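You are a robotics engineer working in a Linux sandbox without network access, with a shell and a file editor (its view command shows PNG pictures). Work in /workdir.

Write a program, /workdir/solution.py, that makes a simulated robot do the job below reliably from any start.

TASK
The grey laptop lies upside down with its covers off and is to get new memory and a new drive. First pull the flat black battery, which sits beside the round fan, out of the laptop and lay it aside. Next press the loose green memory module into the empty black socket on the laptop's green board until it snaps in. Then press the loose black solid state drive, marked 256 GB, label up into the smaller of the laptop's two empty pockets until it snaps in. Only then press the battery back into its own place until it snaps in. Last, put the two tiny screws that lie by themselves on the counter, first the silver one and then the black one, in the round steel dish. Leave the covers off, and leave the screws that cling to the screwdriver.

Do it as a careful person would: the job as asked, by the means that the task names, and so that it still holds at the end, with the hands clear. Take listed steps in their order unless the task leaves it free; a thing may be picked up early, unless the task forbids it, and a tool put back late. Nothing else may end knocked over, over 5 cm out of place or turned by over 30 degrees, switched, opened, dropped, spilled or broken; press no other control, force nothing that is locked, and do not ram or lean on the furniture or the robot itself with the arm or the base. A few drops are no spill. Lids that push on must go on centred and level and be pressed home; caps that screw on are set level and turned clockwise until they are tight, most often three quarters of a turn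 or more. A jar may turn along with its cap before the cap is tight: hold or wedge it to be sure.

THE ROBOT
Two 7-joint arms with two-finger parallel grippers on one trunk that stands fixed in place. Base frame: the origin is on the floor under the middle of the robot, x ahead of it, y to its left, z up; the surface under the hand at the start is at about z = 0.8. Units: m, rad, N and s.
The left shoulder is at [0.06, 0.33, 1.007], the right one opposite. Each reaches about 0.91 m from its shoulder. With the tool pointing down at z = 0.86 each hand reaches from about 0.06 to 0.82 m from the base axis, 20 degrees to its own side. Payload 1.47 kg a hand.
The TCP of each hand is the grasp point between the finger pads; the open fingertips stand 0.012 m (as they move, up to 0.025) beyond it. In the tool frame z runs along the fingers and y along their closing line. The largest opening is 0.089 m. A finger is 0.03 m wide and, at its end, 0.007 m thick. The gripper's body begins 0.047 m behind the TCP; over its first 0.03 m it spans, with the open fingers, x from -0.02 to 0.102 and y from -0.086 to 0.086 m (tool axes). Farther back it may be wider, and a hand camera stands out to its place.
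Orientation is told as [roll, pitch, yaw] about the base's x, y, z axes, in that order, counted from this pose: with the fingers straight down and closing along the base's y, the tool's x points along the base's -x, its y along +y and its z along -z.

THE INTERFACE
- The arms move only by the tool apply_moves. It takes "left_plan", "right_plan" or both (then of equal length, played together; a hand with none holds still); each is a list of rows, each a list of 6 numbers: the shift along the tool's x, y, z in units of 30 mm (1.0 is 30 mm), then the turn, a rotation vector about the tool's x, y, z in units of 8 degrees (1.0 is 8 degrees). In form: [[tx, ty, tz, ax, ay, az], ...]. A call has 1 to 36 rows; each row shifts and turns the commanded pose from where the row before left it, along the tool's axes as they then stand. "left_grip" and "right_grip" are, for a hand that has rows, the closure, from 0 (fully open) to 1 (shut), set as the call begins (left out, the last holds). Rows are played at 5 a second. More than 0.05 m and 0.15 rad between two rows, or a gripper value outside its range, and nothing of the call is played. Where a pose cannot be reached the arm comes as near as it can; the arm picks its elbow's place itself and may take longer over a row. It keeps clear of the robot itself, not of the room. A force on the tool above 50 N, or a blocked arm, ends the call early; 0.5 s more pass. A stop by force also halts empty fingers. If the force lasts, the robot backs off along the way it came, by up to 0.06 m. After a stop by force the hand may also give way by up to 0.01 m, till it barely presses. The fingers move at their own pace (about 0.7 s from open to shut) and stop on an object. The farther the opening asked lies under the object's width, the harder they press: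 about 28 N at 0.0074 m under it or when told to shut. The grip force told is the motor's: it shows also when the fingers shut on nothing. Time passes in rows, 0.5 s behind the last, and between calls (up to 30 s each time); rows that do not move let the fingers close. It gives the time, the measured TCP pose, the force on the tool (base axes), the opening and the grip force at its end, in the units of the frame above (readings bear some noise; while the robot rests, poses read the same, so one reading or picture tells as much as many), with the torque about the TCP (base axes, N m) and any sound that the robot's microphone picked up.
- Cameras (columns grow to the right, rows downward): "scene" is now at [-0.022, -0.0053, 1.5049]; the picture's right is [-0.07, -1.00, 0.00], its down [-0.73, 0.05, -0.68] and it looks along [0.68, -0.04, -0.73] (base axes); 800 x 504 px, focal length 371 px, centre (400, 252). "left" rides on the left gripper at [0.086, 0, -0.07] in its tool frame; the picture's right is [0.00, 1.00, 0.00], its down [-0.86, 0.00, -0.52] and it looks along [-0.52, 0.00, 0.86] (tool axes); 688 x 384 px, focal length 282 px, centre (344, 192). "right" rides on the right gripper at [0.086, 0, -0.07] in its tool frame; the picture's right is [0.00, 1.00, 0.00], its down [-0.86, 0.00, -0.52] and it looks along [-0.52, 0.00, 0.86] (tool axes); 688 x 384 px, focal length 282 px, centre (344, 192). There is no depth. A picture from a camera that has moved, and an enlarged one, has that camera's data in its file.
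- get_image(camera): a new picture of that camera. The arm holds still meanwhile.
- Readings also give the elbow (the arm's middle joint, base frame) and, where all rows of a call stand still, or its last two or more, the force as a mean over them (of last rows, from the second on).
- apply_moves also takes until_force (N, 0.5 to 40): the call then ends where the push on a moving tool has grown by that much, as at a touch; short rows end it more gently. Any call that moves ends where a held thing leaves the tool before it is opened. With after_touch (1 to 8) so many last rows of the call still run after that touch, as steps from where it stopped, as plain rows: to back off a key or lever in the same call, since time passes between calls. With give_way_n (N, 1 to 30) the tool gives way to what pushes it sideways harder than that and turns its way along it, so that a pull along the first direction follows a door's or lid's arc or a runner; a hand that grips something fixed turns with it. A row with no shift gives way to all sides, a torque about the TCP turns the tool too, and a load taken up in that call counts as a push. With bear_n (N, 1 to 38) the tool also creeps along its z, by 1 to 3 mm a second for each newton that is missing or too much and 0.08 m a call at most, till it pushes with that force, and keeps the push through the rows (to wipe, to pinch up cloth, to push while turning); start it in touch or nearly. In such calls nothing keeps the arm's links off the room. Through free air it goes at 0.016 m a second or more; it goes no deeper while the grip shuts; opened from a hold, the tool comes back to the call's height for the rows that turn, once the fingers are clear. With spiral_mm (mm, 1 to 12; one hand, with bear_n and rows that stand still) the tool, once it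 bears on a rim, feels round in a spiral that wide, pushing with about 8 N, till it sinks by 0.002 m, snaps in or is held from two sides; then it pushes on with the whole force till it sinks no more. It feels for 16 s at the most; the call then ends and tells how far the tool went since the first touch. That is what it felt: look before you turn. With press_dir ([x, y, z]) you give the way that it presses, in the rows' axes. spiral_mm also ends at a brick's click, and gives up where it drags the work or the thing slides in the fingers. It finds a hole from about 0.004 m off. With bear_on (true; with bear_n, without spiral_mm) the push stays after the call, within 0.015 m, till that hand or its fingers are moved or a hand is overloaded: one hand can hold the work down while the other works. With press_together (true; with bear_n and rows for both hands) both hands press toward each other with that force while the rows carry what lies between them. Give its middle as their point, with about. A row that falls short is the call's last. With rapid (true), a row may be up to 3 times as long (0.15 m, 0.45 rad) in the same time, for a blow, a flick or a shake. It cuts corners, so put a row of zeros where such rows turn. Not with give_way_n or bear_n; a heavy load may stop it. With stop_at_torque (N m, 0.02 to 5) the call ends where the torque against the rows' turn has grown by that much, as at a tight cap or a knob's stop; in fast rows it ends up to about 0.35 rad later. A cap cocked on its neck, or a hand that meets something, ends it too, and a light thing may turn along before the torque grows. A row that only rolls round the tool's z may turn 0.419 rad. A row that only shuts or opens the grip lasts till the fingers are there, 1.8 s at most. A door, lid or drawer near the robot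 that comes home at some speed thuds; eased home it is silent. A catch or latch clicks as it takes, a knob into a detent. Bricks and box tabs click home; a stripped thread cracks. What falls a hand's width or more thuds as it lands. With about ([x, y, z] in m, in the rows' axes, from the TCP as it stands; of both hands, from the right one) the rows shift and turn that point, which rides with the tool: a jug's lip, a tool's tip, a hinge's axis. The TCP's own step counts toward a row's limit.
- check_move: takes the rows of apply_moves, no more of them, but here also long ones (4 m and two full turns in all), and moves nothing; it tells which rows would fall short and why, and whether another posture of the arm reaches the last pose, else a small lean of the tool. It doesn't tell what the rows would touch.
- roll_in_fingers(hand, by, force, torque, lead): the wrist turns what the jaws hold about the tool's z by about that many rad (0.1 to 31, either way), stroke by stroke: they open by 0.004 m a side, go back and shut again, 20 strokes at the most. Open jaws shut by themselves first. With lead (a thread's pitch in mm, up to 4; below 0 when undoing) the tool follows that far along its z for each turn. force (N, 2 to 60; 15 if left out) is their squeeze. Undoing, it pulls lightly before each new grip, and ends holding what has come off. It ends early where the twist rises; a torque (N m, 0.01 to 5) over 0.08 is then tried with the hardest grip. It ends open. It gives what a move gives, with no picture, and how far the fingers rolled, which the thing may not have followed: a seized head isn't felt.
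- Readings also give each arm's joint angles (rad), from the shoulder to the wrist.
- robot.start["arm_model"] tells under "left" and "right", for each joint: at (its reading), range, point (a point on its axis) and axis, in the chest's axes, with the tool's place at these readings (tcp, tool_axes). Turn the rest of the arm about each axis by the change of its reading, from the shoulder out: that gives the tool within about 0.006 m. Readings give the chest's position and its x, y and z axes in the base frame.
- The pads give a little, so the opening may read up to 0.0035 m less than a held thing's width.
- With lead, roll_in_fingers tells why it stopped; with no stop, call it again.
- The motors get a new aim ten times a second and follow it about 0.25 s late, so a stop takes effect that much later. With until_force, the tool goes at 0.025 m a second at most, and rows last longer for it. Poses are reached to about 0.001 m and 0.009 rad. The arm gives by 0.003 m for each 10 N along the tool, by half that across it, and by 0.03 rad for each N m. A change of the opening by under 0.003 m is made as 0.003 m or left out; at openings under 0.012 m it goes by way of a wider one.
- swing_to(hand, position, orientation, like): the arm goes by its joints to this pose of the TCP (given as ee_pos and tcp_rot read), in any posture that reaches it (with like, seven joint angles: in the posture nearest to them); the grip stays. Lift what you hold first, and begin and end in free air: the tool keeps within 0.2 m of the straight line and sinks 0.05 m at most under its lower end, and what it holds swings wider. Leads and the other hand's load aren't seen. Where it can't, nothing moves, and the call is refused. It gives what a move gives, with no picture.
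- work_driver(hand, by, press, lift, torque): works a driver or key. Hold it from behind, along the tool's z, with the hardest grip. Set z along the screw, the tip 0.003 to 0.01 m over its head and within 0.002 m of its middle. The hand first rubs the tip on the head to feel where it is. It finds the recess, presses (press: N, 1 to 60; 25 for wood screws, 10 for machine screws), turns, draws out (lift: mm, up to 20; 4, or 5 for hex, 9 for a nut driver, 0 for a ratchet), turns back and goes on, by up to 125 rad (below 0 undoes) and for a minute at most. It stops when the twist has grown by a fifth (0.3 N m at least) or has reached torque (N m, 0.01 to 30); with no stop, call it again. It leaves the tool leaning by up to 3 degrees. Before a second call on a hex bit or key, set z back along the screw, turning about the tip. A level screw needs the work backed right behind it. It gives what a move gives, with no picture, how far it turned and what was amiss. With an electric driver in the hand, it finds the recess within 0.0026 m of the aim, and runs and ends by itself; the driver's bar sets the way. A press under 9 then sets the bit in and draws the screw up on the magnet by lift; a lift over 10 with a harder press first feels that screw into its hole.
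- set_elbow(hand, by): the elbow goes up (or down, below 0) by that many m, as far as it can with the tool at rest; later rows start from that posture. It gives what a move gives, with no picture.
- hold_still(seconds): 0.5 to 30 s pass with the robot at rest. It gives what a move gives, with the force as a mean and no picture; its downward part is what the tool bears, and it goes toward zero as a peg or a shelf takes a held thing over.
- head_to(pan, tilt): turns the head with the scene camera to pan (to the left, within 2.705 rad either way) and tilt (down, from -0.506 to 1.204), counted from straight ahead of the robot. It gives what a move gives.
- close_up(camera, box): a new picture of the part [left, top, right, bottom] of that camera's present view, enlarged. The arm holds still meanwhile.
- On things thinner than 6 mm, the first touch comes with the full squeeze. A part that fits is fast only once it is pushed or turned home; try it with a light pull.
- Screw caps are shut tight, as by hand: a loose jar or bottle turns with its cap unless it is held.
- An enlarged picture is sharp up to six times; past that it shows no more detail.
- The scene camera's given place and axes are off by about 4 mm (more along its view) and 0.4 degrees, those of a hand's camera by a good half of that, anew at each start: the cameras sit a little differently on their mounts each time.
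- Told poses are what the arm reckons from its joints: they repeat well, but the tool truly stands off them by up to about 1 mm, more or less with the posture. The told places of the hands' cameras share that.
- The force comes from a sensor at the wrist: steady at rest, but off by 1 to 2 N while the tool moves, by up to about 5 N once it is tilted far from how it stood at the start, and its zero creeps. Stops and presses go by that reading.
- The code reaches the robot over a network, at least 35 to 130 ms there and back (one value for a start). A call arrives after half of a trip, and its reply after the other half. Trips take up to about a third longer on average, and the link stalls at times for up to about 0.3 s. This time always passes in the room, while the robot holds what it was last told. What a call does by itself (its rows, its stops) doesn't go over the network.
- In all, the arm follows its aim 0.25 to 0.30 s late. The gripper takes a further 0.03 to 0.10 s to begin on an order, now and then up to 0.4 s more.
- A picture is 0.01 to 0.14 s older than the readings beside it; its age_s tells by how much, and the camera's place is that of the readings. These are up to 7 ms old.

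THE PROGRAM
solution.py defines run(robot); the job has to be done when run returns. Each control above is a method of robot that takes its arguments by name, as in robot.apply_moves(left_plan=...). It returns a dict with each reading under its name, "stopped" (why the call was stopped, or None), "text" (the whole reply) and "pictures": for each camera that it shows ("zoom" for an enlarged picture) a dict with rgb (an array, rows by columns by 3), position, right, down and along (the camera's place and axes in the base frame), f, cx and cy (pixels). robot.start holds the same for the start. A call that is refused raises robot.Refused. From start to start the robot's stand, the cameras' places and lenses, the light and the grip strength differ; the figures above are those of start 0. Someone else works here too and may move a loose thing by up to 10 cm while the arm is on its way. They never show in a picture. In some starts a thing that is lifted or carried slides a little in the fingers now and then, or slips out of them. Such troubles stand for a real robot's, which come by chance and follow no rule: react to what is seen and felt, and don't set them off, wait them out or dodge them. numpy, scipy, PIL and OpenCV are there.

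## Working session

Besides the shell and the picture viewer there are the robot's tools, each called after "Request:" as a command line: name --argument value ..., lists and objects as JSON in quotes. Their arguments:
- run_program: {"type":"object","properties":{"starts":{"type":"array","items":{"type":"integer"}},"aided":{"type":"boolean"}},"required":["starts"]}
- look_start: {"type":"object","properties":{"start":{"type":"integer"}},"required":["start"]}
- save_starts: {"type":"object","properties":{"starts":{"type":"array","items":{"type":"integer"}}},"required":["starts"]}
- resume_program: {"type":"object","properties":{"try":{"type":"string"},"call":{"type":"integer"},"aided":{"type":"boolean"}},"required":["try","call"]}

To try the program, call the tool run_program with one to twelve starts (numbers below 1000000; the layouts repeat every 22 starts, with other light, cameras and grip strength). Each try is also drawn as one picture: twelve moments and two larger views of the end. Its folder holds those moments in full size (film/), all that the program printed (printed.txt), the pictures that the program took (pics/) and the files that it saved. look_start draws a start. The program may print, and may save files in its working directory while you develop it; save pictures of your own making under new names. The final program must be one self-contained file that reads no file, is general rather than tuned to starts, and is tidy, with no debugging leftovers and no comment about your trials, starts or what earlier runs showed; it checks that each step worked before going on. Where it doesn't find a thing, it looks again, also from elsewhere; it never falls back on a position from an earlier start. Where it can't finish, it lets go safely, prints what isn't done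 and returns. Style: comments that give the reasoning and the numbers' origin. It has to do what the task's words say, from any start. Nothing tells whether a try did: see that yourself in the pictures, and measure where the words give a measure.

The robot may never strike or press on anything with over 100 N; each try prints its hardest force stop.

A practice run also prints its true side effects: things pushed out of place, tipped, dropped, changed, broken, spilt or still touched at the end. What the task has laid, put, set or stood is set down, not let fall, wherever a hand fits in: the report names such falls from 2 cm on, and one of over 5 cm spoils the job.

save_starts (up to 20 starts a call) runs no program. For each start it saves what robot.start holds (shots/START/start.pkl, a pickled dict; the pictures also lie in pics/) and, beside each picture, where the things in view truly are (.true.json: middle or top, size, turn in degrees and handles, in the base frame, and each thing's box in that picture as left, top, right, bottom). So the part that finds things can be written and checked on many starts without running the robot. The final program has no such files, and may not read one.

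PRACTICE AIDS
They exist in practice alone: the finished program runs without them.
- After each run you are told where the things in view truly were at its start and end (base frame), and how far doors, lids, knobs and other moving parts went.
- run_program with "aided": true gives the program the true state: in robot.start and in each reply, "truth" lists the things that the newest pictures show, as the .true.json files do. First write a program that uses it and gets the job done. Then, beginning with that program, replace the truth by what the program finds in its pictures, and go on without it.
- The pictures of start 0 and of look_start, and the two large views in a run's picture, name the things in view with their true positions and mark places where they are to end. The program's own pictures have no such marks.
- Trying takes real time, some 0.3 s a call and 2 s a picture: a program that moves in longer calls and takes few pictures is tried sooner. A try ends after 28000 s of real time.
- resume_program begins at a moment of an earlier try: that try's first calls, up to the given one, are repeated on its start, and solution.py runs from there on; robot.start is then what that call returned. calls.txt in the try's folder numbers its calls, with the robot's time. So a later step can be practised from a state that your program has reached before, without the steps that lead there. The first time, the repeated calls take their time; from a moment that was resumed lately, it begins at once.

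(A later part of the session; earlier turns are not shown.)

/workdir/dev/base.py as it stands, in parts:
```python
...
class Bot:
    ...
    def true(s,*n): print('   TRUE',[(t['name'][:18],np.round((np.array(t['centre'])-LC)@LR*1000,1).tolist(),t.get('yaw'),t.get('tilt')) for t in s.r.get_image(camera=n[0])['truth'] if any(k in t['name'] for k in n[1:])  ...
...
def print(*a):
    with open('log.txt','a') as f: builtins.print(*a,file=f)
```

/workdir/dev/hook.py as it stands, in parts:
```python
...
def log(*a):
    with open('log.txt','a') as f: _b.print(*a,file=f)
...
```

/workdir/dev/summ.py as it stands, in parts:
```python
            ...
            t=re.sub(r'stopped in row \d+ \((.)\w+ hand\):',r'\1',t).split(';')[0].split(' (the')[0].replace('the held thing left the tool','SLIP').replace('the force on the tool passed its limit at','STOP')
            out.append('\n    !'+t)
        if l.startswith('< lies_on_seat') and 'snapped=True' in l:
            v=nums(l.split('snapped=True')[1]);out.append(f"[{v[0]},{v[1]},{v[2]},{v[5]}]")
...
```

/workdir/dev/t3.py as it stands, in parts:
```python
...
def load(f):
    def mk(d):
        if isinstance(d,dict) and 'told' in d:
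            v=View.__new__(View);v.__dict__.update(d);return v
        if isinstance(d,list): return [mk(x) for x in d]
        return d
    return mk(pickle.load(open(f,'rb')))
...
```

Request:
run_program --starts '[111,112,113,114,115,116,117,118,119,120,121,122]' --aided true

```text
start 111: the program ran to its end; ended at 775 s after 591 calls; force stops 0; side effects: laptop screw was let fall 4 cm into its place; picture: runs/018_start111/film.png
truly, at the start (base frame, m): laptop middle [0.504, 0.027, 0.816], turned -85.0 degrees; steel parts dish middle [0.74, -0.07, 0.822], turned -90.0 degrees; laptop lid middle [0.503, 0.027, 0.805], turned to -0.0 degrees (shut 0.0, open 135.0); cross-head screwdriver middle [0.421, -0.277, 0.81], turned -91.0 degrees; eight gigabyte memory module middle [0.492, -0.252, 0.804], turned -99.0 degrees; laptop battery middle [0.555, -0.011, 0.818], turned -85.0 degrees; cooling fan middle [0.563, -0.102, 0.818], turned to -0.0 degrees (shut 0.0, open 360.0); swivel cap middle [0.419, -0.397, 0.81], turned to 0.0 degrees (shut 0.0, open 360.0); solid state drive middle [0.54, 0.34, 0.803], turned -90.0 degrees
truly, at the end (base frame, m): laptop middle [0.505, 0.027, 0.816], turned -84.0 degrees; laptop screw middle [0.68, 0.159, 0.802], turned -115.0 degrees; steel parts dish middle [0.74, -0.07, 0.822], turned -90.0 degrees; swivel cap middle [0.419, -0.397, 0.81], turned to 0.0 degrees (shut 0.0, open 360.0); cross-head screwdriver middle [0.421, -0.277, 0.81], turned -91.0 degrees; anti-slip mat middle [0.557, -0.489, 0.801], its own corners [[0.417, 0.073, 0.801], [0.399, -1.047, 0.801], [0.697, -1.051, 0.801], [0.715, 0.069, 0.801]], 100% lying open; tester screwdriver middle [0.591, -0.723, 0.809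], turned -91.0 degrees
truly, parts that move: laptop lid turns from 0 (shut) to 135 (open) degrees: -0 at the start, -0 to -0 on the way, -0 at the end; cooling fan turns from 0 (shut) to 360 (open) degrees: -0 at the start, -0 to 0.1 on the way, 0.1 at the end; swivel cap turns from 0 (shut) to 360 (open) degrees: 0 at the start, 0 to 0 on the way, 0 at the end; disc tray slides from 0 (shut) to 115 (open) mm: 0 at the start, 0 to 0 on the way, 0 at the end; middle right sliding door slides from 0 (shut) to 500 (open) mm: 0 at the start, 0 to 0 on the way, 0 at the end
Stopped, as stopped in row 3 (left hand): the held thing left the tool; the commanded pose is now the measured one. Not done: put the silver screw in the dish; put the black screw in the dish.

start 112: the program ran to its end; ended at 1718 s after 1380 calls; force stops 1, the hardest at 63 N; side effects: none; picture: runs/018_start112/film.png
truly, at the start (base frame, m): laptop middle [0.504, -0.023, 0.816], turned -85.0 degrees; steel parts dish middle [0.74, -0.12, 0.822], turned -90.0 degrees; cooling fan middle [0.563, -0.152, 0.818], turned to -0.0 degrees (shut 0.0, open 360.0); laptop lid middle [0.503, -0.023, 0.805], turned to -0.0 degrees (shut 0.0, open 135.0); laptop battery middle [0.555, -0.061, 0.818], turned -85.0 degrees; eight gigabyte memory module middle [0.492, -0.302, 0.804], turned -99.0 degrees; cross-head screwdriver middle [0.421, -0.327, 0.81], turned -91.0 degrees; solid state drive middle [0.54, 0.29, 0.803], turned -90.0 degrees; swivel cap middle [0.419, -0.447, 0.81], turned to 0.0 degrees (shut 0.0, open 360.0)
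truly, at the end (base frame, m): laptop middle [0.504, -0.023, 0.816], turned -85.0 degrees; laptop screw middle [0.677, 0.14, 0.802], turned 41.0 degrees; steel parts dish middle [0.74, -0.12, 0.822], turned -90.0 degrees; swivel cap middle [0.419, -0.447, 0.81], turned to 0.0 degrees (shut 0.0, open 360.0); eject pin middle [0.448, 0.632, 0.8], turned -55.0 degrees; cross-head screwdriver middle [0.421, -0.327, 0.81], turned -91.0 degrees; anti-slip mat middle [0.557, -0.539, 0.801], its own corners [[0.417, 0.023, 0.801], [0.399, -1.097, 0.801], [0.697, -1.101, 0.801], [0.715, 0.018, 0.801]], 100% lying open; tester screwdriver middle [0.591, -0.773, 0.809], turned -92.0 degrees; cleaning cloth middle [0.642, 0.738, 0.801], its own corners [[0.524, 0.844, 0.801], [0.534, 0.627, 0.802], [0.754, 0.636, 0.802], [0.744, 0.853, 0.802]], 100% lying open
truly, parts that move: cooling fan turns from 0 (shut) to 360 (open) degrees: -0 at the start, -0 to 0.2 on the way, 0.2 at the end; laptop lid turns from 0 (shut) to 135 (open) degrees: -0 at the start, -0 to -0 on the way, -0 at the end; swivel cap turns from 0 (shut) to 360 (open) degrees: 0 at the start, 0 to 0 on the way, 0 at the end; disc tray slides from 0 (shut) to 115 (open) mm: 0 at the start, 0 to 0 on the way, 0 at the end; middle right sliding door slides from 0 (shut) to 500 (open) mm: 0 at the start, 0 to 0 on the way, 0 at the end; middle left sliding door slides from 0 (shut) to 500 (open) mm: 0 at the start, 0 to 0 on the way, 0 at the end
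Stopped, as stopped in row 3 (left hand): the held thing left the tool; the commanded pose is now the measured one. Not done: put the silver screw in the dish; put the black screw in the dish.

start 113: the program ran to its end; ended at 1256 s after 622 calls; force stops 1, the hardest at 50 N; side effects: none; picture: runs/018_start113/film.png
truly, at the start (base frame, m): laptop middle [0.454, 0.027, 0.816], turned -85.0 degrees; steel parts dish middle [0.69, -0.07, 0.822], turned -90.0 degrees; cooling fan middle [0.513, -0.102, 0.818], turned to -0.0 degrees (shut 0.0, open 360.0); laptop lid middle [0.453, 0.027, 0.805], turned to -0.0 degrees (shut 0.0, open 135.0); eight gigabyte memory module middle [0.442, -0.252, 0.804], turned -99.0 degrees; laptop battery middle [0.505, -0.011, 0.818], turned -85.0 degrees; cross-head screwdriver middle [0.371, -0.277, 0.81], turned -91.0 degrees; solid state drive middle [0.49, 0.34, 0.803], turned -90.0 degrees; swivel cap middle [0.369, -0.397, 0.81], turned to 0.0 degrees (shut 0.0, open 360.0)
truly, at the end (base frame, m): laptop middle [0.455, 0.03, 0.816], turned -85.0 degrees; steel parts dish middle [0.69, -0.07, 0.822], turned -90.0 degrees; swivel cap middle [0.369, -0.397, 0.81], turned to 0.0 degrees (shut 0.0, open 360.0); anti-slip mat middle [0.507, -0.489, 0.801], its own corners [[0.367, 0.073, 0.801], [0.349, -1.047, 0.801], [0.647, -1.051, 0.801], [0.665, 0.068, 0.801]], 100% lying open; cross-head screwdriver middle [0.371, -0.277, 0.81], turned -91.0 degrees; solid state drive middle [0.49, 0.34, 0.803], turned -90.0 degrees; laptop battery middle [0.527, -0.329, 0.807], turned -86.0 degrees; cleaning cloth middle [0.592, 0.788, 0.801], its own corners [[0.474, 0.894, 0.801], [0.484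, 0.677, 0.802], [0.704, 0.686, 0.802], [0.694, 0.903, 0.802]], 100% lying open
truly, parts that move: cooling fan turns from 0 (shut) to 360 (open) degrees: -0 at the start, -0 to 0.1 on the way, 0 at the end; laptop lid turns from 0 (shut) to 135 (open) degrees: -0 at the start, -0 to -0 on the way, -0 at the end; swivel cap turns from 0 (shut) to 360 (open) degrees: 0 at the start, 0 to 0 on the way, 0 at the end; disc tray slides from 0 (shut) to 115 (open) mm: 0 at the start, 0 to 0 on the way, 0 at the end; middle right sliding door slides from 0 (shut) to 500 (open) mm: 0 at the start, 0 to 0 on the way, 0 at the end
Stopped, as stopped in row 1 (right hand): the force on the tool passed its limit at 50 N (the readings are from after the stop); the commanded pose is now the measured one. Not done: fit the memory module; fit the drive; put the battery back; find the two screws; put the silver screw in the dish; put the black screw in the dish.

start 114: the program ran to its end; ended at 641 s after 492 calls; force stops 0; side effects: none; picture: runs/018_start114/film.png
truly, at the start (base frame, m): laptop middle [0.504, 0.027, 0.816], turned -85.0 degrees; steel parts dish middle [0.74, -0.07, 0.822], turned -90.0 degrees; laptop lid middle [0.503, 0.027, 0.805], turned to -0.0 degrees (shut 0.0, open 135.0); cooling fan middle [0.563, -0.102, 0.818], turned to -0.0 degrees (shut 0.0, open 360.0); eight gigabyte memory module middle [0.492, -0.252, 0.804], turned -99.0 degrees; cross-head screwdriver middle [0.421, -0.277, 0.81], turned -91.0 degrees; laptop battery middle [0.555, -0.011, 0.818], turned -85.0 degrees; solid state drive middle [0.54, 0.34, 0.803], turned -90.0 degrees; swivel cap middle [0.419, -0.397, 0.81], turned to 0.0 degrees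 (shut 0.0, open 360.0)
truly, at the end (base frame, m): laptop middle [0.505, 0.025, 0.816], turned -85.0 degrees; steel parts dish middle [0.74, -0.07, 0.822], turned -90.0 degrees; swivel cap middle [0.419, -0.397, 0.81], turned to 0.0 degrees (shut 0.0, open 360.0); cross-head screwdriver middle [0.421, -0.277, 0.81], turned -91.0 degrees; anti-slip mat middle [0.557, -0.489, 0.801], its own corners [[0.417, 0.073, 0.801], [0.399, -1.047, 0.801], [0.697, -1.051, 0.801], [0.715, 0.068, 0.801]], 100% lying open; solid state drive middle [0.54, 0.34, 0.803], turned -90.0 degrees; tester screwdriver middle [0.591, -0.723, 0.809], turned -91.0 degrees; laptop battery middle [0.577, -0.33, 0.807], turned -85.0 degrees; spare screw middle [0.414, -0.199, 0.814], turned 179.0 degrees; spare screw middle [0.419, -0.198, 0.819], turned 178.0 degrees; spare screw middle [0.427, -0.199, 0.818], turned 0.0 degrees; spare screw middle [0.413, -0.199, 0.808], turned 179.0 degrees; spare screw middle [0.415, -0.186, 0.815], turned 179.0 degrees; spare screw middle [0.42, -0.186, 0.819], turned 178.0 degrees; spare screw middle [0.427, -0.187, 0.818], turned 0.0 degrees; spare screw middle [0.413, -0.185, 0.808], turned 179.0 degrees
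truly, parts that move: laptop lid turns from 0 (shut) to 135 (open) degrees: -0 at the start, -0 to 0.1 on the way, -0 at the end; cooling fan turns from 0 (shut) to 360 (open) degrees: -0 at the start, -0 to 0.1 on the way, 0.1 at the end; swivel cap turns from 0 (shut) to 360 (open) degrees: 0 at the start, 0 to 0 on the way, 0 at the end; disc tray slides from 0 (shut) to 115 (open) mm: 0 at the start, 0 to 0 on the way, 0 at the end; middle right sliding door slides from 0 (shut) to 500 (open) mm: 0 at the start, 0 to 0 on the way, 0 at the end
Stopped, as the fingers miss the memory module. Not done: fit the memory module; fit the drive; put the battery back; find the two screws; put the silver screw in the dish; put the black screw in the dish.

start 115: the program ran to its end; ended at 1143 s after 863 calls; force stops 2, the hardest at 50 N; side effects: laptop screw was let fall 3 cm into its place; picture: runs/018_start115/film.png
truly, at the start (base frame, m): laptop middle [0.504, -0.023, 0.816], turned -85.0 degrees; steel parts dish middle [0.74, -0.12, 0.822], turned -90.0 degrees; eight gigabyte memory module middle [0.492, -0.302, 0.804], turned -99.0 degrees; cross-head screwdriver middle [0.421, -0.327, 0.81], turned -91.0 degrees; cooling fan middle [0.563, -0.152, 0.818], turned to -0.0 degrees (shut 0.0, open 360.0); laptop battery middle [0.555, -0.061, 0.818], turned -85.0 degrees; laptop lid middle [0.503, -0.023, 0.805], turned to -0.0 degrees (shut 0.0, open 135.0); swivel cap middle [0.419, -0.447, 0.81], turned to 0.0 degrees (shut 0.0, open 360.0); solid state drive middle [0.54, 0.29, 0.803], turned -90.0 degrees
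truly, at the end (base frame, m): laptop middle [0.506, -0.027, 0.816], turned -84.0 degrees; laptop screw middle [0.717, 0.005, 0.803], turned -122.0 degrees; steel parts dish middle [0.74, -0.12, 0.822], turned -90.0 degrees; swivel cap middle [0.419, -0.447, 0.81], turned to 0.0 degrees (shut 0.0, open 360.0); eject pin middle [0.448, 0.632, 0.8], turned -55.0 degrees; cross-head screwdriver middle [0.421, -0.327, 0.81], turned -91.0 degrees; anti-slip mat middle [0.557, -0.539, 0.801], its own corners [[0.417, 0.023, 0.801], [0.399, -1.097, 0.801], [0.697, -1.101, 0.801], [0.715, 0.018, 0.801]], 100% lying open; tester screwdriver middle [0.591, -0.773, 0.809], turned -92.0 degrees; cleaning cloth middle [0.642, 0.738, 0.801], its own corners [[0.524, 0.844, 0.801], [0.534, 0.627, 0.802], [0.754, 0.636, 0.802], [0.744, 0.853, 0.802]], 100% lying open
truly, parts that move: cooling fan turns from 0 (shut) to 360 (open) degrees: -0 at the start, -0.2 to -0 on the way, -0.2 at the end; laptop lid turns from 0 (shut) to 135 (open) degrees: -0 at the start, -0 to -0 on the way, -0 at the end; swivel cap turns from 0 (shut) to 360 (open) degrees: 0 at the start, 0 to 0 on the way, 0 at the end; disc tray slides from 0 (shut) to 115 (open) mm: 0 at the start, 0 to 0 on the way, 0 at the end; middle right sliding door slides from 0 (shut) to 500 (open) mm: 0 at the start, 0 to 0 on the way, 0 at the end; middle left sliding door slides from 0 (shut) to 500 (open) mm: 0 at the start, 0 to 0 on the way, 0 at the end
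Stopped, as no hand reaches both the screw and the dish. Not done: put the silver screw in the dish; put the black screw in the dish.

start 116: the program ran to its end; ended at 1138 s after 882 calls; force stops 0; side effects: none; picture: runs/018_start116/film.png
truly, at the start (base frame, m): laptop middle [0.454, 0.027, 0.816], turned -85.0 degrees; steel parts dish middle [0.69, -0.07, 0.822], turned -90.0 degrees; eight gigabyte memory module middle [0.442, -0.252, 0.804], turned -99.0 degrees; cross-head screwdriver middle [0.371, -0.277, 0.81], turned -91.0 degrees; cooling fan middle [0.513, -0.102, 0.818], turned to -0.0 degrees (shut 0.0, open 360.0); swivel cap middle [0.369, -0.397, 0.81], turned to 0.0 degrees (shut 0.0, open 360.0); laptop battery middle [0.505, -0.011, 0.818], turned -85.0 degrees; laptop lid middle [0.453, 0.027, 0.805], turned to -0.0 degrees (shut 0.0, open 135.0); solid state drive middle [0.49, 0.34, 0.803], turned -90.0 degrees; anti-slip mat middle [0.507, -0.489, 0.801], its own corners [[0.367, 0.073, 0.801], [0.349, -1.047, 0.801], [0.647, -1.051, 0.801], [0.665, 0.068, 0.801]], 100% lying open
truly, at the end (base frame, m): laptop middle [0.454, 0.026, 0.817], turned -85.0 degrees; laptop screw middle [0.589, 0.217, 0.803], turned -55.0 degrees; steel parts dish middle [0.69, -0.07, 0.822], turned -90.0 degrees; swivel cap middle [0.369, -0.397, 0.81], turned to 0.0 degrees (shut 0.0, open 360.0); eject pin middle [0.398, 0.682, 0.8], turned -55.0 degrees; anti-slip mat middle [0.507, -0.489, 0.801], its own corners [[0.367, 0.073, 0.801], [0.349, -1.047, 0.801], [0.647, -1.051, 0.801], [0.665, 0.068, 0.801]], 100% lying open; cross-head screwdriver middle [0.371, -0.277, 0.81], turned -91.0 degrees; tester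 screwdriver middle [0.541, -0.723, 0.809], turned -92.0 degrees; cleaning cloth middle [0.592, 0.788, 0.801], its own corners [[0.474, 0.894, 0.801], [0.484, 0.677, 0.802], [0.704, 0.686, 0.802], [0.694, 0.903, 0.802]], 100% lying open
truly, parts that move: cooling fan turns from 0 (shut) to 360 (open) degrees: -0 at the start, -0 to -0 on the way, 0 at the end; swivel cap turns from 0 (shut) to 360 (open) degrees: 0 at the start, 0 to 0 on the way, 0 at the end; laptop lid turns from 0 (shut) to 135 (open) degrees: -0 at the start, -0 to -0 on the way, -0 at the end; disc tray slides from 0 (shut) to 115 (open) mm: 0 at the start, 0 to 0 on the way, 0 at the end; middle right sliding door slides from 0 (shut) to 500 (open) mm: 0 at the start, 0 to 0 on the way, 0 at the end
Stopped, as the fingers miss the screw. Not done: put the silver screw in the dish; put the black screw in the dish.

start 117: the program ran to its end; ended at 867 s after 644 calls; force stops 0; side effects: none; picture: runs/018_start117/film.png
truly, at the start (base frame, m): laptop middle [0.504, 0.027, 0.816], turned -85.0 degrees; steel parts dish middle [0.74, -0.07, 0.822], turned -90.0 degrees; laptop lid middle [0.503, 0.027, 0.805], turned to -0.0 degrees (shut 0.0, open 135.0); cooling fan middle [0.563, -0.102, 0.818], turned to -0.0 degrees (shut 0.0, open 360.0); eight gigabyte memory module middle [0.492, -0.252, 0.804], turned -99.0 degrees; cross-head screwdriver middle [0.421, -0.277, 0.81], turned -91.0 degrees; laptop battery middle [0.555, -0.011, 0.818], turned -85.0 degrees; solid state drive middle [0.54, 0.34, 0.803], turned -90.0 degrees; swivel cap middle [0.419, -0.397, 0.81], turned to 0.0 degrees (shut 0.0, open 360.0)
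truly, at the end (base frame, m): laptop middle [0.505, 0.026, 0.816], turned -85.0 degrees; laptop screw middle [0.719, 0.181, 0.802], turned -73.0 degrees; steel parts dish middle [0.74, -0.07, 0.822], turned -90.0 degrees; swivel cap middle [0.419, -0.397, 0.81], turned to 0.0 degrees (shut 0.0, open 360.0); cross-head screwdriver middle [0.421, -0.277, 0.81], turned -91.0 degrees; anti-slip mat middle [0.557, -0.489, 0.801], its own corners [[0.417, 0.073, 0.801], [0.399, -1.047, 0.801], [0.697, -1.051, 0.801], [0.715, 0.068, 0.801]], 100% lying open; tester screwdriver middle [0.591, -0.723, 0.809], turned -91.0 degrees
truly, parts that move: laptop lid turns from 0 (shut) to 135 (open) degrees: -0 at the start, -0 to -0 on the way, -0 at the end; cooling fan turns from 0 (shut) to 360 (open) degrees: -0 at the start, -0 to 0.1 on the way, 0.1 at the end; swivel cap turns from 0 (shut) to 360 (open) degrees: 0 at the start, 0 to 0 on the way, 0 at the end; disc tray slides from 0 (shut) to 115 (open) mm: 0 at the start, 0 to 0 on the way, 0 at the end; kitchen scale tare button slides from 0 (shut) to 2 (open) mm: -0 at the start, -0 to -0 on the way, -0 at the end; middle right sliding door slides from 0 (shut) to 500 (open) mm: 0 at the start, 0 to 0 on the way, 0 at the end
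Stopped, as stopped in row 3 (left hand): the held thing left the tool; the commanded pose is now the measured one. Not done: put the silver screw in the dish; put the black screw in the dish.

start 118: the program ran to its end; ended at 916 s after 683 calls; force stops 0; side effects: laptop screw was let fall 4 cm into its place; picture: runs/018_start118/film.png
truly, at the start (base frame, m): laptop middle [0.504, -0.023, 0.816], turned -85.0 degrees; steel parts dish middle [0.74, -0.12, 0.822], turned -90.0 degrees; eight gigabyte memory module middle [0.492, -0.302, 0.804], turned -99.0 degrees; cooling fan middle [0.563, -0.152, 0.818], turned to -0.0 degrees (shut 0.0, open 360.0); cross-head screwdriver middle [0.421, -0.327, 0.81], turned -91.0 degrees; laptop battery middle [0.555, -0.061, 0.818], turned -85.0 degrees; laptop lid middle [0.503, -0.023, 0.805], turned to -0.0 degrees (shut 0.0, open 135.0); swivel cap middle [0.419, -0.447, 0.81], turned to 0.0 degrees (shut 0.0, open 360.0); solid state drive middle [0.54, 0.29, 0.803], turned -90.0 degrees
truly, at the end (base frame, m): laptop middle [0.507, -0.022, 0.816], turned -85.0 degrees; laptop screw middle [0.675, 0.141, 0.802], turned 6.0 degrees; steel parts dish middle [0.74, -0.12, 0.822], turned -90.0 degrees; swivel cap middle [0.419, -0.447, 0.81], turned to 0.0 degrees (shut 0.0, open 360.0); eject pin middle [0.448, 0.632, 0.8], turned -55.0 degrees; cross-head screwdriver middle [0.421, -0.327, 0.81], turned -91.0 degrees; anti-slip mat middle [0.557, -0.539, 0.801], its own corners [[0.417, 0.023, 0.801], [0.399, -1.097, 0.801], [0.697, -1.101, 0.801], [0.715, 0.018, 0.801]], 100% lying open; tester screwdriver middle [0.591, -0.773, 0.809], turned -92.0 degrees; cleaning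 cloth middle [0.642, 0.738, 0.801], its own corners [[0.524, 0.844, 0.801], [0.534, 0.627, 0.802], [0.754, 0.636, 0.802], [0.744, 0.853, 0.802]], 100% lying open
truly, parts that move: cooling fan turns from 0 (shut) to 360 (open) degrees: -0 at the start, -0 to -0 on the way, 0 at the end; laptop lid turns from 0 (shut) to 135 (open) degrees: -0 at the start, -0 to -0 on the way, -0 at the end; swivel cap turns from 0 (shut) to 360 (open) degrees: 0 at the start, 0 to 0 on the way, 0 at the end; eject key slides from 0 (shut) to 1 (open) mm: -0 at the start, -0 to -0 on the way, -0 at the end; disc tray slides from 0 (shut) to 115 (open) mm: 0 at the start, 0 to 0 on the way, 0 at the end; middle right sliding door slides from 0 (shut) to 500 (open) mm: 0 at the start, 0 to 0 on the way, 0 at the end
Stopped, as stopped in row 3 (left hand): the held thing left the tool; the commanded pose is now the measured one. Not done: put the silver screw in the dish; put the black screw in the dish.

start 119: the program ran to its end; ended at 2289 s after 1994 calls; force stops 2, the hardest at 189 N; side effects: screw loose was dropped, not set down; laptop screw was let fall 6 cm into its place; picture: runs/018_start119/film.png
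truly, at the start (base frame, m): laptop middle [0.454, 0.027, 0.816], turned -85.0 degrees; steel parts dish middle [0.69, -0.07, 0.822], turned -90.0 degrees; cooling fan middle [0.513, -0.102, 0.818], turned to -0.0 degrees (shut 0.0, open 360.0); eight gigabyte memory module middle [0.442, -0.252, 0.804], turned -99.0 degrees; laptop battery middle [0.505, -0.011, 0.818], turned -85.0 degrees; laptop lid middle [0.453, 0.027, 0.805], turned to -0.0 degrees (shut 0.0, open 135.0); cross-head screwdriver middle [0.371, -0.277, 0.81], turned -91.0 degrees; solid state drive middle [0.49, 0.34, 0.803], turned -90.0 degrees; swivel cap middle [0.369, -0.397, 0.81], turned to 0.0 degrees (shut 0.0, open 360.0)
truly, at the end (base frame, m): laptop middle [0.455, 0.025, 0.816], turned -85.0 degrees; steel parts dish middle [0.69, -0.07, 0.822], turned -90.0 degrees; swivel cap middle [0.369, -0.396, 0.81], turned to 0.0 degrees (shut 0.0, open 360.0); anti-slip mat middle [0.507, -0.488, 0.801], its own corners [[0.367, 0.073, 0.801], [0.35, -1.046, 0.801], [0.648, -1.05, 0.801], [0.665, 0.068, 0.801]], 100% lying open; cross-head screwdriver middle [0.371, -0.277, 0.81], turned -91.0 degrees; tester screwdriver middle [0.541, -0.722, 0.809], turned -91.0 degrees; service cover screw middle [0.332, 0.168, 0.822], turned -51.0 degrees; cleaning cloth middle [0.592, 0.788, 0.801], its own corners [[0.474, 0.894, 0.801], [0.484, 0.677, 0.802], [0.704, 0.686, 0.802], [0.694, 0.903, 0.802]], 100% lying open
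truly, parts that move: cooling fan turns from 0 (shut) to 360 (open) degrees: -0 at the start, -0.1 to -0 on the way, -0.1 at the end; laptop lid turns from 0 (shut) to 135 (open) degrees: -0 at the start, -0 to -0 on the way, -0 at the end; swivel cap turns from 0 (shut) to 360 (open) degrees: 0 at the start, 0 to 0 on the way, 0 at the end; disc tray slides from 0 (shut) to 115 (open) mm: 0 at the start, 0 to 0 on the way, 0 at the end; middle right sliding door slides from 0 (shut) to 500 (open) mm: 0 at the start, 0 to 0 on the way, 0 at the end
Stopped, as the screw is nowhere to be seen. Not done: put the black screw in the dish.

start 120: the program ran to its end; ended at 1321 s after 1005 calls; force stops 1, the hardest at 57 N; side effects: none; picture: runs/018_start120/film.png
truly, at the start (base frame, m): laptop middle [0.504, 0.027, 0.816], turned -85.0 degrees; steel parts dish middle [0.74, -0.07, 0.822], turned -90.0 degrees; laptop lid middle [0.503, 0.027, 0.805], turned to -0.0 degrees (shut 0.0, open 135.0); cross-head screwdriver middle [0.421, -0.277, 0.81], turned -91.0 degrees; eight gigabyte memory module middle [0.492, -0.252, 0.804], turned -99.0 degrees; cooling fan middle [0.563, -0.102, 0.818], turned to -0.0 degrees (shut 0.0, open 360.0); laptop battery middle [0.555, -0.011, 0.818], turned -85.0 degrees; solid state drive middle [0.54, 0.34, 0.803], turned -90.0 degrees; swivel cap middle [0.419, -0.397, 0.81], turned to 0.0 degrees (shut 0.0, open 360.0)
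truly, at the end (base frame, m): laptop middle [0.505, 0.028, 0.816], turned -84.0 degrees; laptop screw middle [0.479, 0.249, 0.802], turned -152.0 degrees; steel parts dish middle [0.74, -0.07, 0.822], turned -90.0 degrees; swivel cap middle [0.419, -0.397, 0.81], turned to 0.0 degrees (shut 0.0, open 360.0); cross-head screwdriver middle [0.421, -0.278, 0.81], turned -91.0 degrees; anti-slip mat middle [0.557, -0.489, 0.801], its own corners [[0.417, 0.073, 0.801], [0.399, -1.047, 0.801], [0.697, -1.051, 0.801], [0.715, 0.068, 0.801]], 100% lying open; tester screwdriver middle [0.591, -0.723, 0.809], turned -91.0 degrees
truly, parts that move: laptop lid turns from 0 (shut) to 135 (open) degrees: -0 at the start, -0 to -0 on the way, -0 at the end; cooling fan turns from 0 (shut) to 360 (open) degrees: -0 at the start, -0 to 0.1 on the way, 0.1 at the end; swivel cap turns from 0 (shut) to 360 (open) degrees: 0 at the start, 0 to 0 on the way, 0 at the end; disc tray slides from 0 (shut) to 115 (open) mm: 0 at the start, 0 to 0 on the way, 0 at the end; middle right sliding door slides from 0 (shut) to 500 (open) mm: 0 at the start, 0 to 0 on the way, 0 at the end; middle left sliding door slides from 0 (shut) to 500 (open) mm: 0 at the start, 0 to 0 on the way, 0 at the end
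Stopped, as the fingers miss the screw. Not done: put the silver screw in the dish; put the black screw in the dish.

start 121: the program ran to its end; ended at 1048 s after 723 calls; force stops 3, the hardest at 50 N; side effects: none; picture: runs/018_start121/film.png
truly, at the start (base frame, m): laptop middle [0.504, -0.023, 0.816], turned -85.0 degrees; steel parts dish middle [0.74, -0.12, 0.822], turned -90.0 degrees; eight gigabyte memory module middle [0.492, -0.302, 0.804], turned -99.0 degrees; cross-head screwdriver middle [0.421, -0.327, 0.81], turned -91.0 degrees; cooling fan middle [0.563, -0.152, 0.818], turned to -0.0 degrees (shut 0.0, open 360.0); laptop battery middle [0.555, -0.061, 0.818], turned -85.0 degrees; swivel cap middle [0.419, -0.447, 0.81], turned to 0.0 degrees (shut 0.0, open 360.0); laptop lid middle [0.503, -0.023, 0.805], turned to -0.0 degrees (shut 0.0, open 135.0); solid state drive middle [0.54, 0.29, 0.803], turned -90.0 degrees; anti-slip mat middle [0.557, -0.539, 0.801], its own corners [[0.417, 0.023, 0.801], [0.399, -1.097, 0.801], [0.697, -1.101, 0.801], [0.715, 0.018, 0.801]], 100% lying open
truly, at the end (base frame, m): laptop middle [0.505, -0.026, 0.816], turned -85.0 degrees; laptop screw middle [0.662, 0.201, 0.802], turned 21.0 degrees; steel parts dish middle [0.74, -0.12, 0.822], turned -90.0 degrees; swivel cap middle [0.419, -0.447, 0.81], turned to 0.0 degrees (shut 0.0, open 360.0); eject pin middle [0.448, 0.632, 0.8], turned -55.0 degrees; cross-head screwdriver middle [0.421, -0.327, 0.81], turned -91.0 degrees; anti-slip mat middle [0.557, -0.539, 0.801], its own corners [[0.417, 0.023, 0.801], [0.399, -1.097, 0.801], [0.697, -1.101, 0.801], [0.715, 0.018, 0.801]], 100% lying open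; tester screwdriver middle [0.591, -0.773, 0.809], turned -91.0 degrees; cleaning cloth middle [0.642, 0.738, 0.801], its own corners [[0.524, 0.844, 0.801], [0.534, 0.627, 0.802], [0.754, 0.636, 0.802], [0.744, 0.853, 0.802]], 100% lying open
truly, parts that move: cooling fan turns from 0 (shut) to 360 (open) degrees: -0 at the start, -0 to -0 on the way, 0 at the end; swivel cap turns from 0 (shut) to 360 (open) degrees: 0 at the start, 0 to 0 on the way, 0 at the end; laptop lid turns from 0 (shut) to 135 (open) degrees: -0 at the start, -0 to -0 on the way, -0 at the end; disc tray slides from 0 (shut) to 115 (open) mm: 0 at the start, 0 to 0 on the way, 0 at the end; middle right sliding door slides from 0 (shut) to 500 (open) mm: 0 at the start, 0 to 0 on the way, 0 at the end; middle left sliding door slides from 0 (shut) to 500 (open) mm: 0 at the start, 0 to 0 on the way, 0 at the end
Stopped, as stopped in row 3 (left hand): the held thing left the tool; the commanded pose is now the measured one. Not done: put the silver screw in the dish; put the black screw in the dish.

start 122: the program ran to its end; ended at 3413 s after 3091 calls; force stops 1, the hardest at 50 N; side effects: laptop screw was let fall 4 cm into its place; picture: runs/018_start122/film.png
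truly, at the start (base frame, m): laptop middle [0.454, 0.027, 0.816], turned -85.0 degrees; steel parts dish middle [0.69, -0.07, 0.822], turned -90.0 degrees; laptop lid middle [0.453, 0.027, 0.805], turned to -0.0 degrees (shut 0.0, open 135.0); cooling fan middle [0.513, -0.102, 0.818], turned to -0.0 degrees (shut 0.0, open 360.0); eight gigabyte memory module middle [0.442, -0.252, 0.804], turned -99.0 degrees; solid state drive middle [0.49, 0.34, 0.803], turned -90.0 degrees; cross-head screwdriver middle [0.371, -0.277, 0.81], turned -91.0 degrees; laptop battery middle [0.505, -0.011, 0.818], turned -85.0 degrees; swivel cap middle [0.369, -0.397, 0.81], turned to 0.0 degrees (shut 0.0, open 360.0)
truly, at the end (base frame, m): laptop middle [0.456, 0.027, 0.816], turned -85.0 degrees; steel parts dish middle [0.69, -0.07, 0.822], turned -90.0 degrees; swivel cap middle [0.369, -0.397, 0.81], turned to 0.0 degrees (shut 0.0, open 360.0); anti-slip mat middle [0.507, -0.489, 0.801], its own corners [[0.367, 0.073, 0.801], [0.349, -1.047, 0.801], [0.647, -1.051, 0.801], [0.665, 0.068, 0.801]], 100% lying open; cross-head screwdriver middle [0.371, -0.277, 0.81], turned -91.0 degrees; tester screwdriver middle [0.541, -0.723, 0.809], turned -91.0 degrees; cleaning cloth middle [0.592, 0.788, 0.801], its own corners [[0.474, 0.894, 0.801], [0.484, 0.677, 0.802], [0.704, 0.686, 0.802], [0.694, 0.903, 0.802]], 100% lying open
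truly, parts that move: laptop lid turns from 0 (shut) to 135 (open) degrees: -0 at the start, -0 to -0 on the way, -0 at the end; cooling fan turns from 0 (shut) to 360 (open) degrees: -0 at the start, -0 to -0 on the way, 0 at the end; swivel cap turns from 0 (shut) to 360 (open) degrees: 0 at the start, 0 to 0 on the way, 0 at the end; disc tray slides from 0 (shut) to 115 (open) mm: 0 at the start, 0 to 0 on the way, 0 at the end; kitchen scale tare button slides from 0 (shut) to 2 (open) mm: -0 at the start, -0 to -0 on the way, -0 at the end; middle right sliding door slides from 0 (shut) to 500 (open) mm: 0 at the start, 0 to 0 on the way, 0 at the end; middle left sliding door slides from 0 (shut) to 500 (open) mm: 0 at the start, 0 to 0 on the way, 0 at the end
Stopped, as the screw is nowhere to be seen. Not done: put the silver screw in the dish; put the black screw in the dish.
```

```bash
cd /workdir; python3 - <<'EOF'
s=open('dev/summ.py').read()
s=s.replace("out.append('\\n    !'+t)","out.append('!'+(t if t.startswith('inject') else t.replace('the ','').replace(' ','_'))[:60].replace('  ',' '))")
open('dev/summ.py','w').write(s)
EOF
for d in runs/018_*; do echo "== $d"; awk '/> tell_screws/{exit} 1' $d/log.txt | grep "^!" | grep -v "^! fit_in\|^! take_battery_out\|INJECTED" | sed 's/stopped in row [0-9]* //; s/; the comm.*//; s/ (the readings.*//; s/TROUBLE //; s/the held thing left the tool/SLIP/; s/the force on the tool passed its limit at/STOP/; s/  */ /g; s/\[ /[/g; s/memory module/mod/; s/ [0-9.]* *\] \[-*0\. -*0\. / \//' | uniq -c | awk '{$1=($1>1?$1"x":"");printf "%s;",$0}'; echo; done
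```

```text
== runs/018_start111
 ! inject battery [-1.3 -37.5 /0.5];2x ! carry (right hand): SLIP; ! inject mod [32.6 -155.9 /-10.7]; ! inject drive [68.6 104.7 /-4.6]; ! inject drive [-2.5 5.2 /-4.7]; ! inject battery [-6.3 -69.5 /0.6];
== runs/018_start112
 ! inject battery [-4.2 -72.5 /-3.6]; ! carry (right hand): SLIP; ! take (right hand): SLIP; ! inject mod [1.6 -11.5 /-5.3]; ! inject drive [83.4 133.3 /-1.8]; ! inject drive [5.8 11.9 /-0.2]; ! carry (right hand): SLIP;
== runs/018_start113
 ! inject battery [-2.2 -34.3 /-1.7]; ! inject mod [29.6 -130.1 /1.4];6x ! take the fingers miss the mod; ! find the mod is nowhere to be seen; ! take the fingers miss the mod; ! press_home (right hand): STOP 50 N;
== runs/018_start114
 ! inject battery [0.3 -36.6 /2.1];2x ! carry (right hand): SLIP; ! take (right hand): SLIP; ! inject mod [26.6 -143.7 /4.9];4x ! take the mod does not come free; ! take the fingers miss the mod;2x ! take the mod does not come free; ! take the fingers miss the mod;
== runs/018_start115
 ! inject battery [-4.6 -185.5 /-3.]; ! inject mod [13.4 -68.1 /7.6]; ! take (right hand): STOP 50 N; ! inject drive [25.8 38.4 /-4.]; ! inject drive [2.3 5.9 /2.2]; ! press_home (left hand): STOP 50 N;3x ! take a finger lands on something beside the drive; ! carry (right hand): SLIP;
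== runs/018_start116
 ! inject battery [-5.2 -40.4 /-1.1]; ! inject mod [4.7 -11.1 /1.6]; ! inject drive [44.2 75.2 /-0.1]; ! inject drive [-1.1 3.9 /1.5]; ! inject battery [2.5 -21.4 /-0.6];
== runs/018_start117
 ! inject battery [1.8 -48.8 /-8.2]; ! inject mod [21.9 -104.3 /-2.5]; ! carry (left hand): SLIP; ! take (left hand): SLIP; ! inject drive [9. 13.8 /5.7]; ! take (left hand): SLIP; ! inject battery [-0.5 -21.7 /2.3]; ! set_down the battery does not come to rest at the height of its place;
== runs/018_start118
 ! inject battery [-4.9 -7.2 /3.7]; ! carry (right hand): SLIP; ! inject mod [6.5 -43.8 /-2.3]; ! inject drive [74.1 116.6 /-5.8]; ! carry (left hand): SLIP; ! take (left hand): SLIP; ! carry (right hand): SLIP;
== runs/018_start119
2x ! carry (right hand): SLIP; ! inject mod [22.9 -110.5 /0.]; ! inject drive [48.1 72.4 /2.6]; ! inject drive [1.3 5.1 /2.3]; ! inject battery [-2.7 -137.5 /-0.2];
== runs/018_start120
 ! inject battery [-1.9 -6.5 /2.4]; ! inject mod [25.6 -142.4 /-2.1]; ! carry (right hand): SLIP; ! inject drive [50.7 81.1 /-5.1]; ! inject drive [7.3 10.3 /1.]; ! take (right hand): SLIP; ! inject battery [0.5 -8.1 /-0.6]; ! press_home (right hand): STOP 57 N;
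== runs/018_start121
 ! inject battery [-5.2 -77. /2.3]; ! carry (right hand): SLIP; ! inject mod [29.2 -169.5 /1.3]; ! press_home (right hand): STOP 50 N; ! inject drive [66.4 108.2 /-3.2]; ! inject drive [2.3 6.8 /2.7]; ! press_home (left hand): STOP 50 N;3x ! take a finger lands on something beside the drive; ! inject battery [-3.6 -50.4 /6.1]; ! press_home (right hand): STOP 50 N;
== runs/018_start122
 ! inject battery [0.2 -13.1 /-1.8]; ! inject mod [14. -70.1 /-0.7]; ! take (right hand): SLIP; ! inject drive [35.6 55.8 /2.3]; ! inject drive [14.9 22.6 /-4.3]; ! inject battery [0.8 -8.4 /3.8]; ! press_home (left hand): STOP 50 N;
```

```bash
cd /workdir && cat > dev/troubles.sh <<'EOF'
#!/bin/bash
# usage: troubles.sh parts|screws|all runs...
w=$1; shift
for d in "$@"; do echo -n "${d##*start}:"; case $w in parts) awk '/> tell_screws/{exit} 1' $d/log.txt;; screws) awk '/> tell_screws/{f=1} f' $d/log.txt;; *) cat $d/log.txt;; esac | awk '/^!/{if(!p||$2=="inject")print;p=($2!="inject");next}{p=0}' | grep -v "INJECTED" | sed 's/stopped in row [0-9]* //; s/; the comm.*//; s/ (the readings.*//; s/TROUBLE //; s/the held thing left the tool/SLIP/; s/the force on the tool passed its limit at/STOP/; s/  */ /g; s/\[ /[/g; s/memory module/mod/; s/ [0-9.]* *\] \[-*0\. -*0\. / \//; s/(\(.\)[a-z]* hand)://; s/^! //; s/the //g' | uniq -c | awk '{$1=($1>1?$1"x":"");printf "%s;",$0}'; echo " => $(cut -c1-20 $d/printed.txt | head -1)"; done
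EOF
chmod +x dev/troubles.sh; dev/troubles.sh screws runs/018_*
```

```text
111: inject screw [678.1 160.5 846.3] r 238; pinch fingers miss screw; recover SLIP; => Stopped, as stopped 
112: inject screw [673.1 129.5 846.9] r 258; pinch fingers miss screw; pinch STOP 63 N;2x clear_away screw is nowhere to be seen;2x pinch fingers miss screw; recover SLIP; => Stopped, as stopped 
113: => Stopped, as stopped 
114: => Stopped, as the fing
115: inject screw [706.1 8. 844.6] r 131;9x pinch no hand reaches both screw and dish; => Stopped, as no hand 
116: inject screw [594.2 253.5 846. ] r 336;7x pinch fingers miss screw; pinch SLIP; pinch fingers miss screw; => Stopped, as the fing
117: inject screw [678.5 171.4 845.6] r 250;2x pinch fingers miss screw; recover SLIP; => Stopped, as stopped 
118: inject screw [674.8 132. 845.7] r 259;2x pinch fingers miss screw; recover SLIP; => Stopped, as stopped 
119: inject screw [660.1 40.9 853.9] r 114; pinch STOP 189 N; pinch STOP 59 N;4x pinch fingers miss screw;4x clear_away screw is nowhere to be seen; => Stopped, as the scre
120: inject screw [483.4 228. 845.6] r 393;9x pinch fingers miss screw; => Stopped, as the fing
121: inject screw [654. 200.7 846.4] r 332;4x pinch fingers miss screw; recover SLIP; => Stopped, as stopped 
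122: inject screw [652.1 76.8 847. ] r 152;9x clear_away screw is nowhere to be seen; => Stopped, as the scre
```

```bash
cd /workdir && awk '/! inject screw/{f=1} f' runs/018_start117/log.txt | grep -v "close_up" | awk '/> pinch/{n++} n>=1&&n<=2' | grep -v "^>" | awk '/recover/{s=1} 1' | cut -c1-175 | sed 's/ q7.*E \[[^]]*\]//' | head -42
```

```text
  #598 l n5 t797.5 [715.3 181.  888.2] [  0.   -0.1 139.7] F [-0.4, 0.2, 1.0] w 16.7   
  #599 l n1 t799.1 [714.7 178.3 860.9] [  0.   -0.1 139.2] F [-0.3, -0.3, 0.8] w 16.7   
  #600 l n3 t800.3 [714.8 179.4 835.6] [  0.4   0.2 139.7] F [-0.6, -0.7, 0.9] w 16.7   
  #601 l n1 t801.1 [714.8 180.6 835.4] [  0.   -0.1 139.2] F [0.0, 0.1, 0.7] w 16.7   
  #602 l n1 t802.7 [714.8 179.8 834.5] [ -0.4   0.3 139.7] F [-0.3, 0.0, 0.7] w 16.7   
  #603 l n1 t803.5 [714.6 179.6 835.6] [  0.   -0.1 139.2] F [-0.5, 0.1, 0.9] w 16.7   
  #604 l n29 t808.8 [714.3 179.  825.2] [  0.   -0.1 139.2] F [-0.8, 0.2, 1.0] w 16.7 U ): the force on the tool changed by as much as was a
  #605 l n1 t809.6 [714.5 178.9 826.3] [  0.   -0.1 139.2] F [-0.6, -0.3, 0.5] w 16.7   
  #606 l n3 t811.0 [714.6 179.  828. ] [ -0.1   0.  139.2] F [-0.7, -0.1, 3.5] w 0.0   
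! pinch TROUBLE the fingers miss the screw
! clear_away TROUBLE the fingers miss the screw
  #607 l n6 t812.8 [714.8 179.7 869.2] [  0.   -0.1 139.2] F [-0.6, 0.1, 0.6] w 0.0   
  #608 l n1 t813.8 [715.  179.1 887.7] [  0.   -0.1 139.2] F [-0.5, 0.1, 0.9] w 0.0   
  #609 l n15 t818.2 [ 300.2  549.3 1000.6] [   0.2    0.1 -180. ] F [-0.2, 0.2, 0.8] w 0.0   
  #610 r n16 t822.1 [ 677.8  -70.  1021.9] [  0.   15.8 179.9] F [0.7, 0.3, -0.1] w 64.3   
    rim [740.  -70.  843.2] [0. 0. 0.] 0.79
< find dish [740.  -70.  843.2] [0. 0. 0.]
  #612 r n4 t823.6 [610.8 -12.6 957.2] [   0.4   30.7 -158.7] F [0.8, -0.1, 0.1] w 64.3   
  #614 r n5 t826.1 [ 681.4 -199.2  955.9] [  -0.2   30.5 -159.1] F [0.6, 0.1, -0.1] w 64.3   
  #616 r n4 t827.8 [703.7 -82.3 984.2] [  -0.2    7.2 -159.1] F [0.4, 0.7, -0.2] w 64.3   
  #618 r n2 t829.1 [681.8 -92.6 978. ] [   0.3   15.9 -159.2] F [0.5, 0.1, 0.2] w 64.3   
< screws_in_dish []
  #620 r n15 t833.6 [ 302.1 -551.   997.4] [  -0.3    0.2 -179.7] F [0.6, 0.2, -0.1] w 64.3   
  #621 l n12 t837.5 [647.  274.1 887.2] [ -0.4  30.  166.8] F [-1.0, -0.4, 1.0] w 0.0   
  #622 l n1 t839.2 [648.3 271.5 883. ] [  0.   30.6 167. ] F [-0.4, 0.0, 1.3] w 0.0   
  #624 l n1 t840.1 [647.8 271.7 887.7] [  0.   30.6 167. ] F [-0.7, 0.1, 1.5] w 0.0   
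  #625 l n4 t841.5 [615.6 125.5 889.4] [  0.1  30.2 167.5] F [0.4, 0.5, 1.1] w 0.0   
  #626 l n1 t842.4 [613.  122.3 883.4] [  0.2  30.2 167.4] F [-0.2, 0.2, 1.1] w 0.0   
  #628 l n1 t843.3 [612.8 121.9 887.6] [  0.2  30.3 167.3] F [-0.8, 0.2, 1.3] w 0.0   
  #629 l n5 t844.9 [689.3 184.2 918.6] [  0.   -3.7 166.9] F [-0.3, -0.3, 0.7] w 0.0   
  #631 l n3 t846.4 [653.1 193.5 901.8] [  0.1  15.8 167. ] F [-0.7, 0.5, 0.9] w 0.0   
< screw_at [714.8 180.  803.7] -> (array([715.6, 180. , 803.7]), 182)
  #633 l n4 t848.1 [715.7 180.  887.6] [  -0.1    0.  -175.6] F [-0.4, -0.1, 1.1] w 16.7   
  #634 l n1 t849.0 [715.2 179.7 860.6] [  -0.1    0.  -175.6] F [-0.1, 0.5, 0.5] w 16.7   
  #635 l n3 t850.2 [716.1 180.1 835.9] [  -0.1    0.1 -175.6] F [-0.3, 0.2, 0.5] w 16.7   
  #636 l n1 t851.1 [716.1 180.  836.1] [  -0.1    0.1 -175.6] F [-0.5, 0.2, 0.4] w 16.7   
  #637 l n1 t851.9 [715.  180.1 835.1] [   0.4    0.1 -175.1] F [-0.6, -0.1, 0.5] w 16.7   
  #638 l n1 t852.7 [716.1 179.9 835.4] [  -0.1    0.1 -175.6] F [-0.3, 0.1, 0.7] w 16.7   
  #639 l n29 t858.3 [715.8 180.2 825.2] [  -0.1   -0.3 -175.6] F [-0.5, 0.1, 1.4] w 16.7 U ): the force on the tool changed by as much as was
  #640 l n1 t859.2 [716.  180.1 826. ] [  -0.1   -0.3 -175.6] F [0.1, -0.3, 0.7] w 16.7   
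  #641 l n3 t860.6 [715.8 180.1 828.2] [  -0.1   -0.3 -175.6] F [-0.5, 0.2, 4.7] w 0.0   
! pinch TROUBLE the fingers miss the screw
```

```bash
cd /workdir && for s in 119 112; do grep -B7 -m2 "^! pinch TROUBLE stopped" runs/018_start$s/log.txt | grep -v "close_up\|^! clear\|^>" | cut -c1-175 | sed 's/ q7.*E \[[^]]*\]//'; grep "^T laptop screw" runs/018_start$s/log.txt; done; grep -h "laptop screw" shots/0/pics/*.true.json | head -0; python3 - <<'EOF'
import json,glob
for f in glob.glob('/workdir/shots/*/pics/*.true.json')[:40]:
    for t in json.load(open(f))['things']:
        if t['name']=='laptop screw': print(t);break
    else: continue
    break
EOF
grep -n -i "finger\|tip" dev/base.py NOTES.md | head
```

```text
  #623 r n3 t866.2 [ 570.  -238.5  836.2] [   0.2    0.  -175.1] F [0.3, -0.1, 0.7] w 17.5   
  #624 r n1 t867.1 [ 569.  -238.6  836.4] [   0.1    0.1 -174.7] F [0.2, 0.1, 0.4] w 17.5   
  #625 r n1 t868.0 [ 570.2 -238.7  836.4] [   0.1    0.  -174.7] F [-0.2, -0.2, 0.3] w 17.5   
  #626 r n1 t868.9 [ 569.2 -237.9  836.6] [  -0.4    0.1 -175.2] F [0.0, -0.3, 0.4] w 17.5   
  #627 r n29 t874.3 [ 569.4 -238.2  826.9] [  -0.3    0.1 -175.2] F [0.3, -0.4, 0.9] w 17.5 U d): the force on the tool changed by as much as 
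  #628 r n1 t875.1 [ 569.2 -238.1  827.9] [  -0.4    0.1 -175.2] F [0.2, -0.2, 0.0] w 17.5   
  #629 r n3 t876.2 [ 570.8 -239.1  830.7] [  -0.3    0.4 -175.2] F [0.4, -0.6, 1.3] w 4.8  ): the force on the tool passed its limit at 189 N
! pinch TROUBLE stopped in row 1 (right hand): the force on the tool passed its limit at 189 N (the readings are from after the stop); the commanded pose is now the measured o
--
  #645 r n6 t893.2 [ 570.6 -240.1  889.3] [  -0.3    0.2 -129.9] F [0.3, 0.1, 0.4] w 16.8   
  #646 r n1 t894.0 [ 571.1 -238.7  862. ] [   0.2    0.  -130. ] F [0.2, 0.1, 0.2] w 16.8   
  #647 r n3 t895.3 [ 569.9 -239.5  836. ] [  -0.2    0.3 -129.4] F [0.3, 0.2, 0.7] w 16.8   
  #648 r n1 t896.2 [ 571.  -239.8  836.4] [   0.2   -0.1 -130. ] F [0.1, 0.1, 0.5] w 16.8   
  #649 r n1 t897.1 [ 570.9 -239.7  836.4] [   0.2   -0.1 -130. ] F [0.0, 0.1, 0.5] w 16.8   
  #650 r n1 t898.0 [ 571.1 -238.4  836.2] [   0.2   -0.1 -130. ] F [-0.2, 0.2, 0.5] w 16.8   
  #651 r n29 t902.4 [ 572.4 -236.9  831.2] [   0.2   -0.1 -129.9] F [-0.4, -0.1, 0.2] w 16.8 U d): the force on the tool passed its limit at
! pinch TROUBLE stopped in row 19 (right hand): the force on the tool passed its limit at 59 N (the readings are from after the stop); the commanded pose is now the measured o
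T laptop screw [ 570. -240.  803.] {'tilt': 0}
T laptop screw [431. 228. 803.] {'tilt': 180}
T laptop screw [659.  41. 806.] {'tilt': 177}
T laptop screw [667. -57. 857.] {'tilt': 171}
T laptop screw [667. -57. 819.] {'tilt': 179}
T laptop screw [ 575. -244.  804.] {'tilt': 9}
T laptop screw [ 618. -256.  804.] {'tilt': 89}
T laptop screw [ 617. -252.  804.] {'tilt': 79}
T laptop screw [ 607. -232.  802.] {'tilt': 80}
  #607 l n3 t881.2 [672.9 124.4 836.2] [   0.2    0.4 -174.9] F [0.0, -0.1, 0.9] w 16.7   
  #608 l n1 t882.1 [671.1 125.3 835.7] [  -0.4   -0.1 -174.4] F [-0.4, 0.3, 1.4] w 16.7   
  #609 l n1 t883.0 [672.3 124.9 836.2] [   0.1   -0.1 -174.5] F [-0.4, 0.0, 0.9] w 16.7   
  #610 l n1 t883.9 [671.1 124.7 835.7] [   0.1   -0.1 -174.4] F [-0.2, 0.1, 0.8] w 16.7   
  #611 l n29 t889.5 [671.4 124.7 825.7] [   0.1    0.  -174.6] F [0.0, 0.0, 1.1] w 16.7 U ): the force on the tool changed by as much as was 
  #612 l n1 t890.4 [671.8 125.  826.7] [   0.1    0.  -174.6] F [0.2, -0.1, 0.8] w 16.7   
  #613 l n3 t891.6 [670.2 125.3 824.8] [   0.    -0.2 -174.6] F [0.0, -0.2, 0.8] w 0.0  : the force on the tool passed its limit at 63 N (th 
! pinch TROUBLE stopped in row 3 (left hand): the force on the tool passed its limit at 63 N (the readings are from after the stop); the commanded pose is now the measured one
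T laptop screw [ 620. -290.  803.] {'tilt': 0}
T laptop screw [481. 178. 803.] {'tilt': 180}
T laptop screw [671. 124. 802.] {'tilt': 80}
T laptop screw [660. 139. 802.] {'tilt': 81}
T laptop screw [676. 140. 802.] {'tilt': 81}
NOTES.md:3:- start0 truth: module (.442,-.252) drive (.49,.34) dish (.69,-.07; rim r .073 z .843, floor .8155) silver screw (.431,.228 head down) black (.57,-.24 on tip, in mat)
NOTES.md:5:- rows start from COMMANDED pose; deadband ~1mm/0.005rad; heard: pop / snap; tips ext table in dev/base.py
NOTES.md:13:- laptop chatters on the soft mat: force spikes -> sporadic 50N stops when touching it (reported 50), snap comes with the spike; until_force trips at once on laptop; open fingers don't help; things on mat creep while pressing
```

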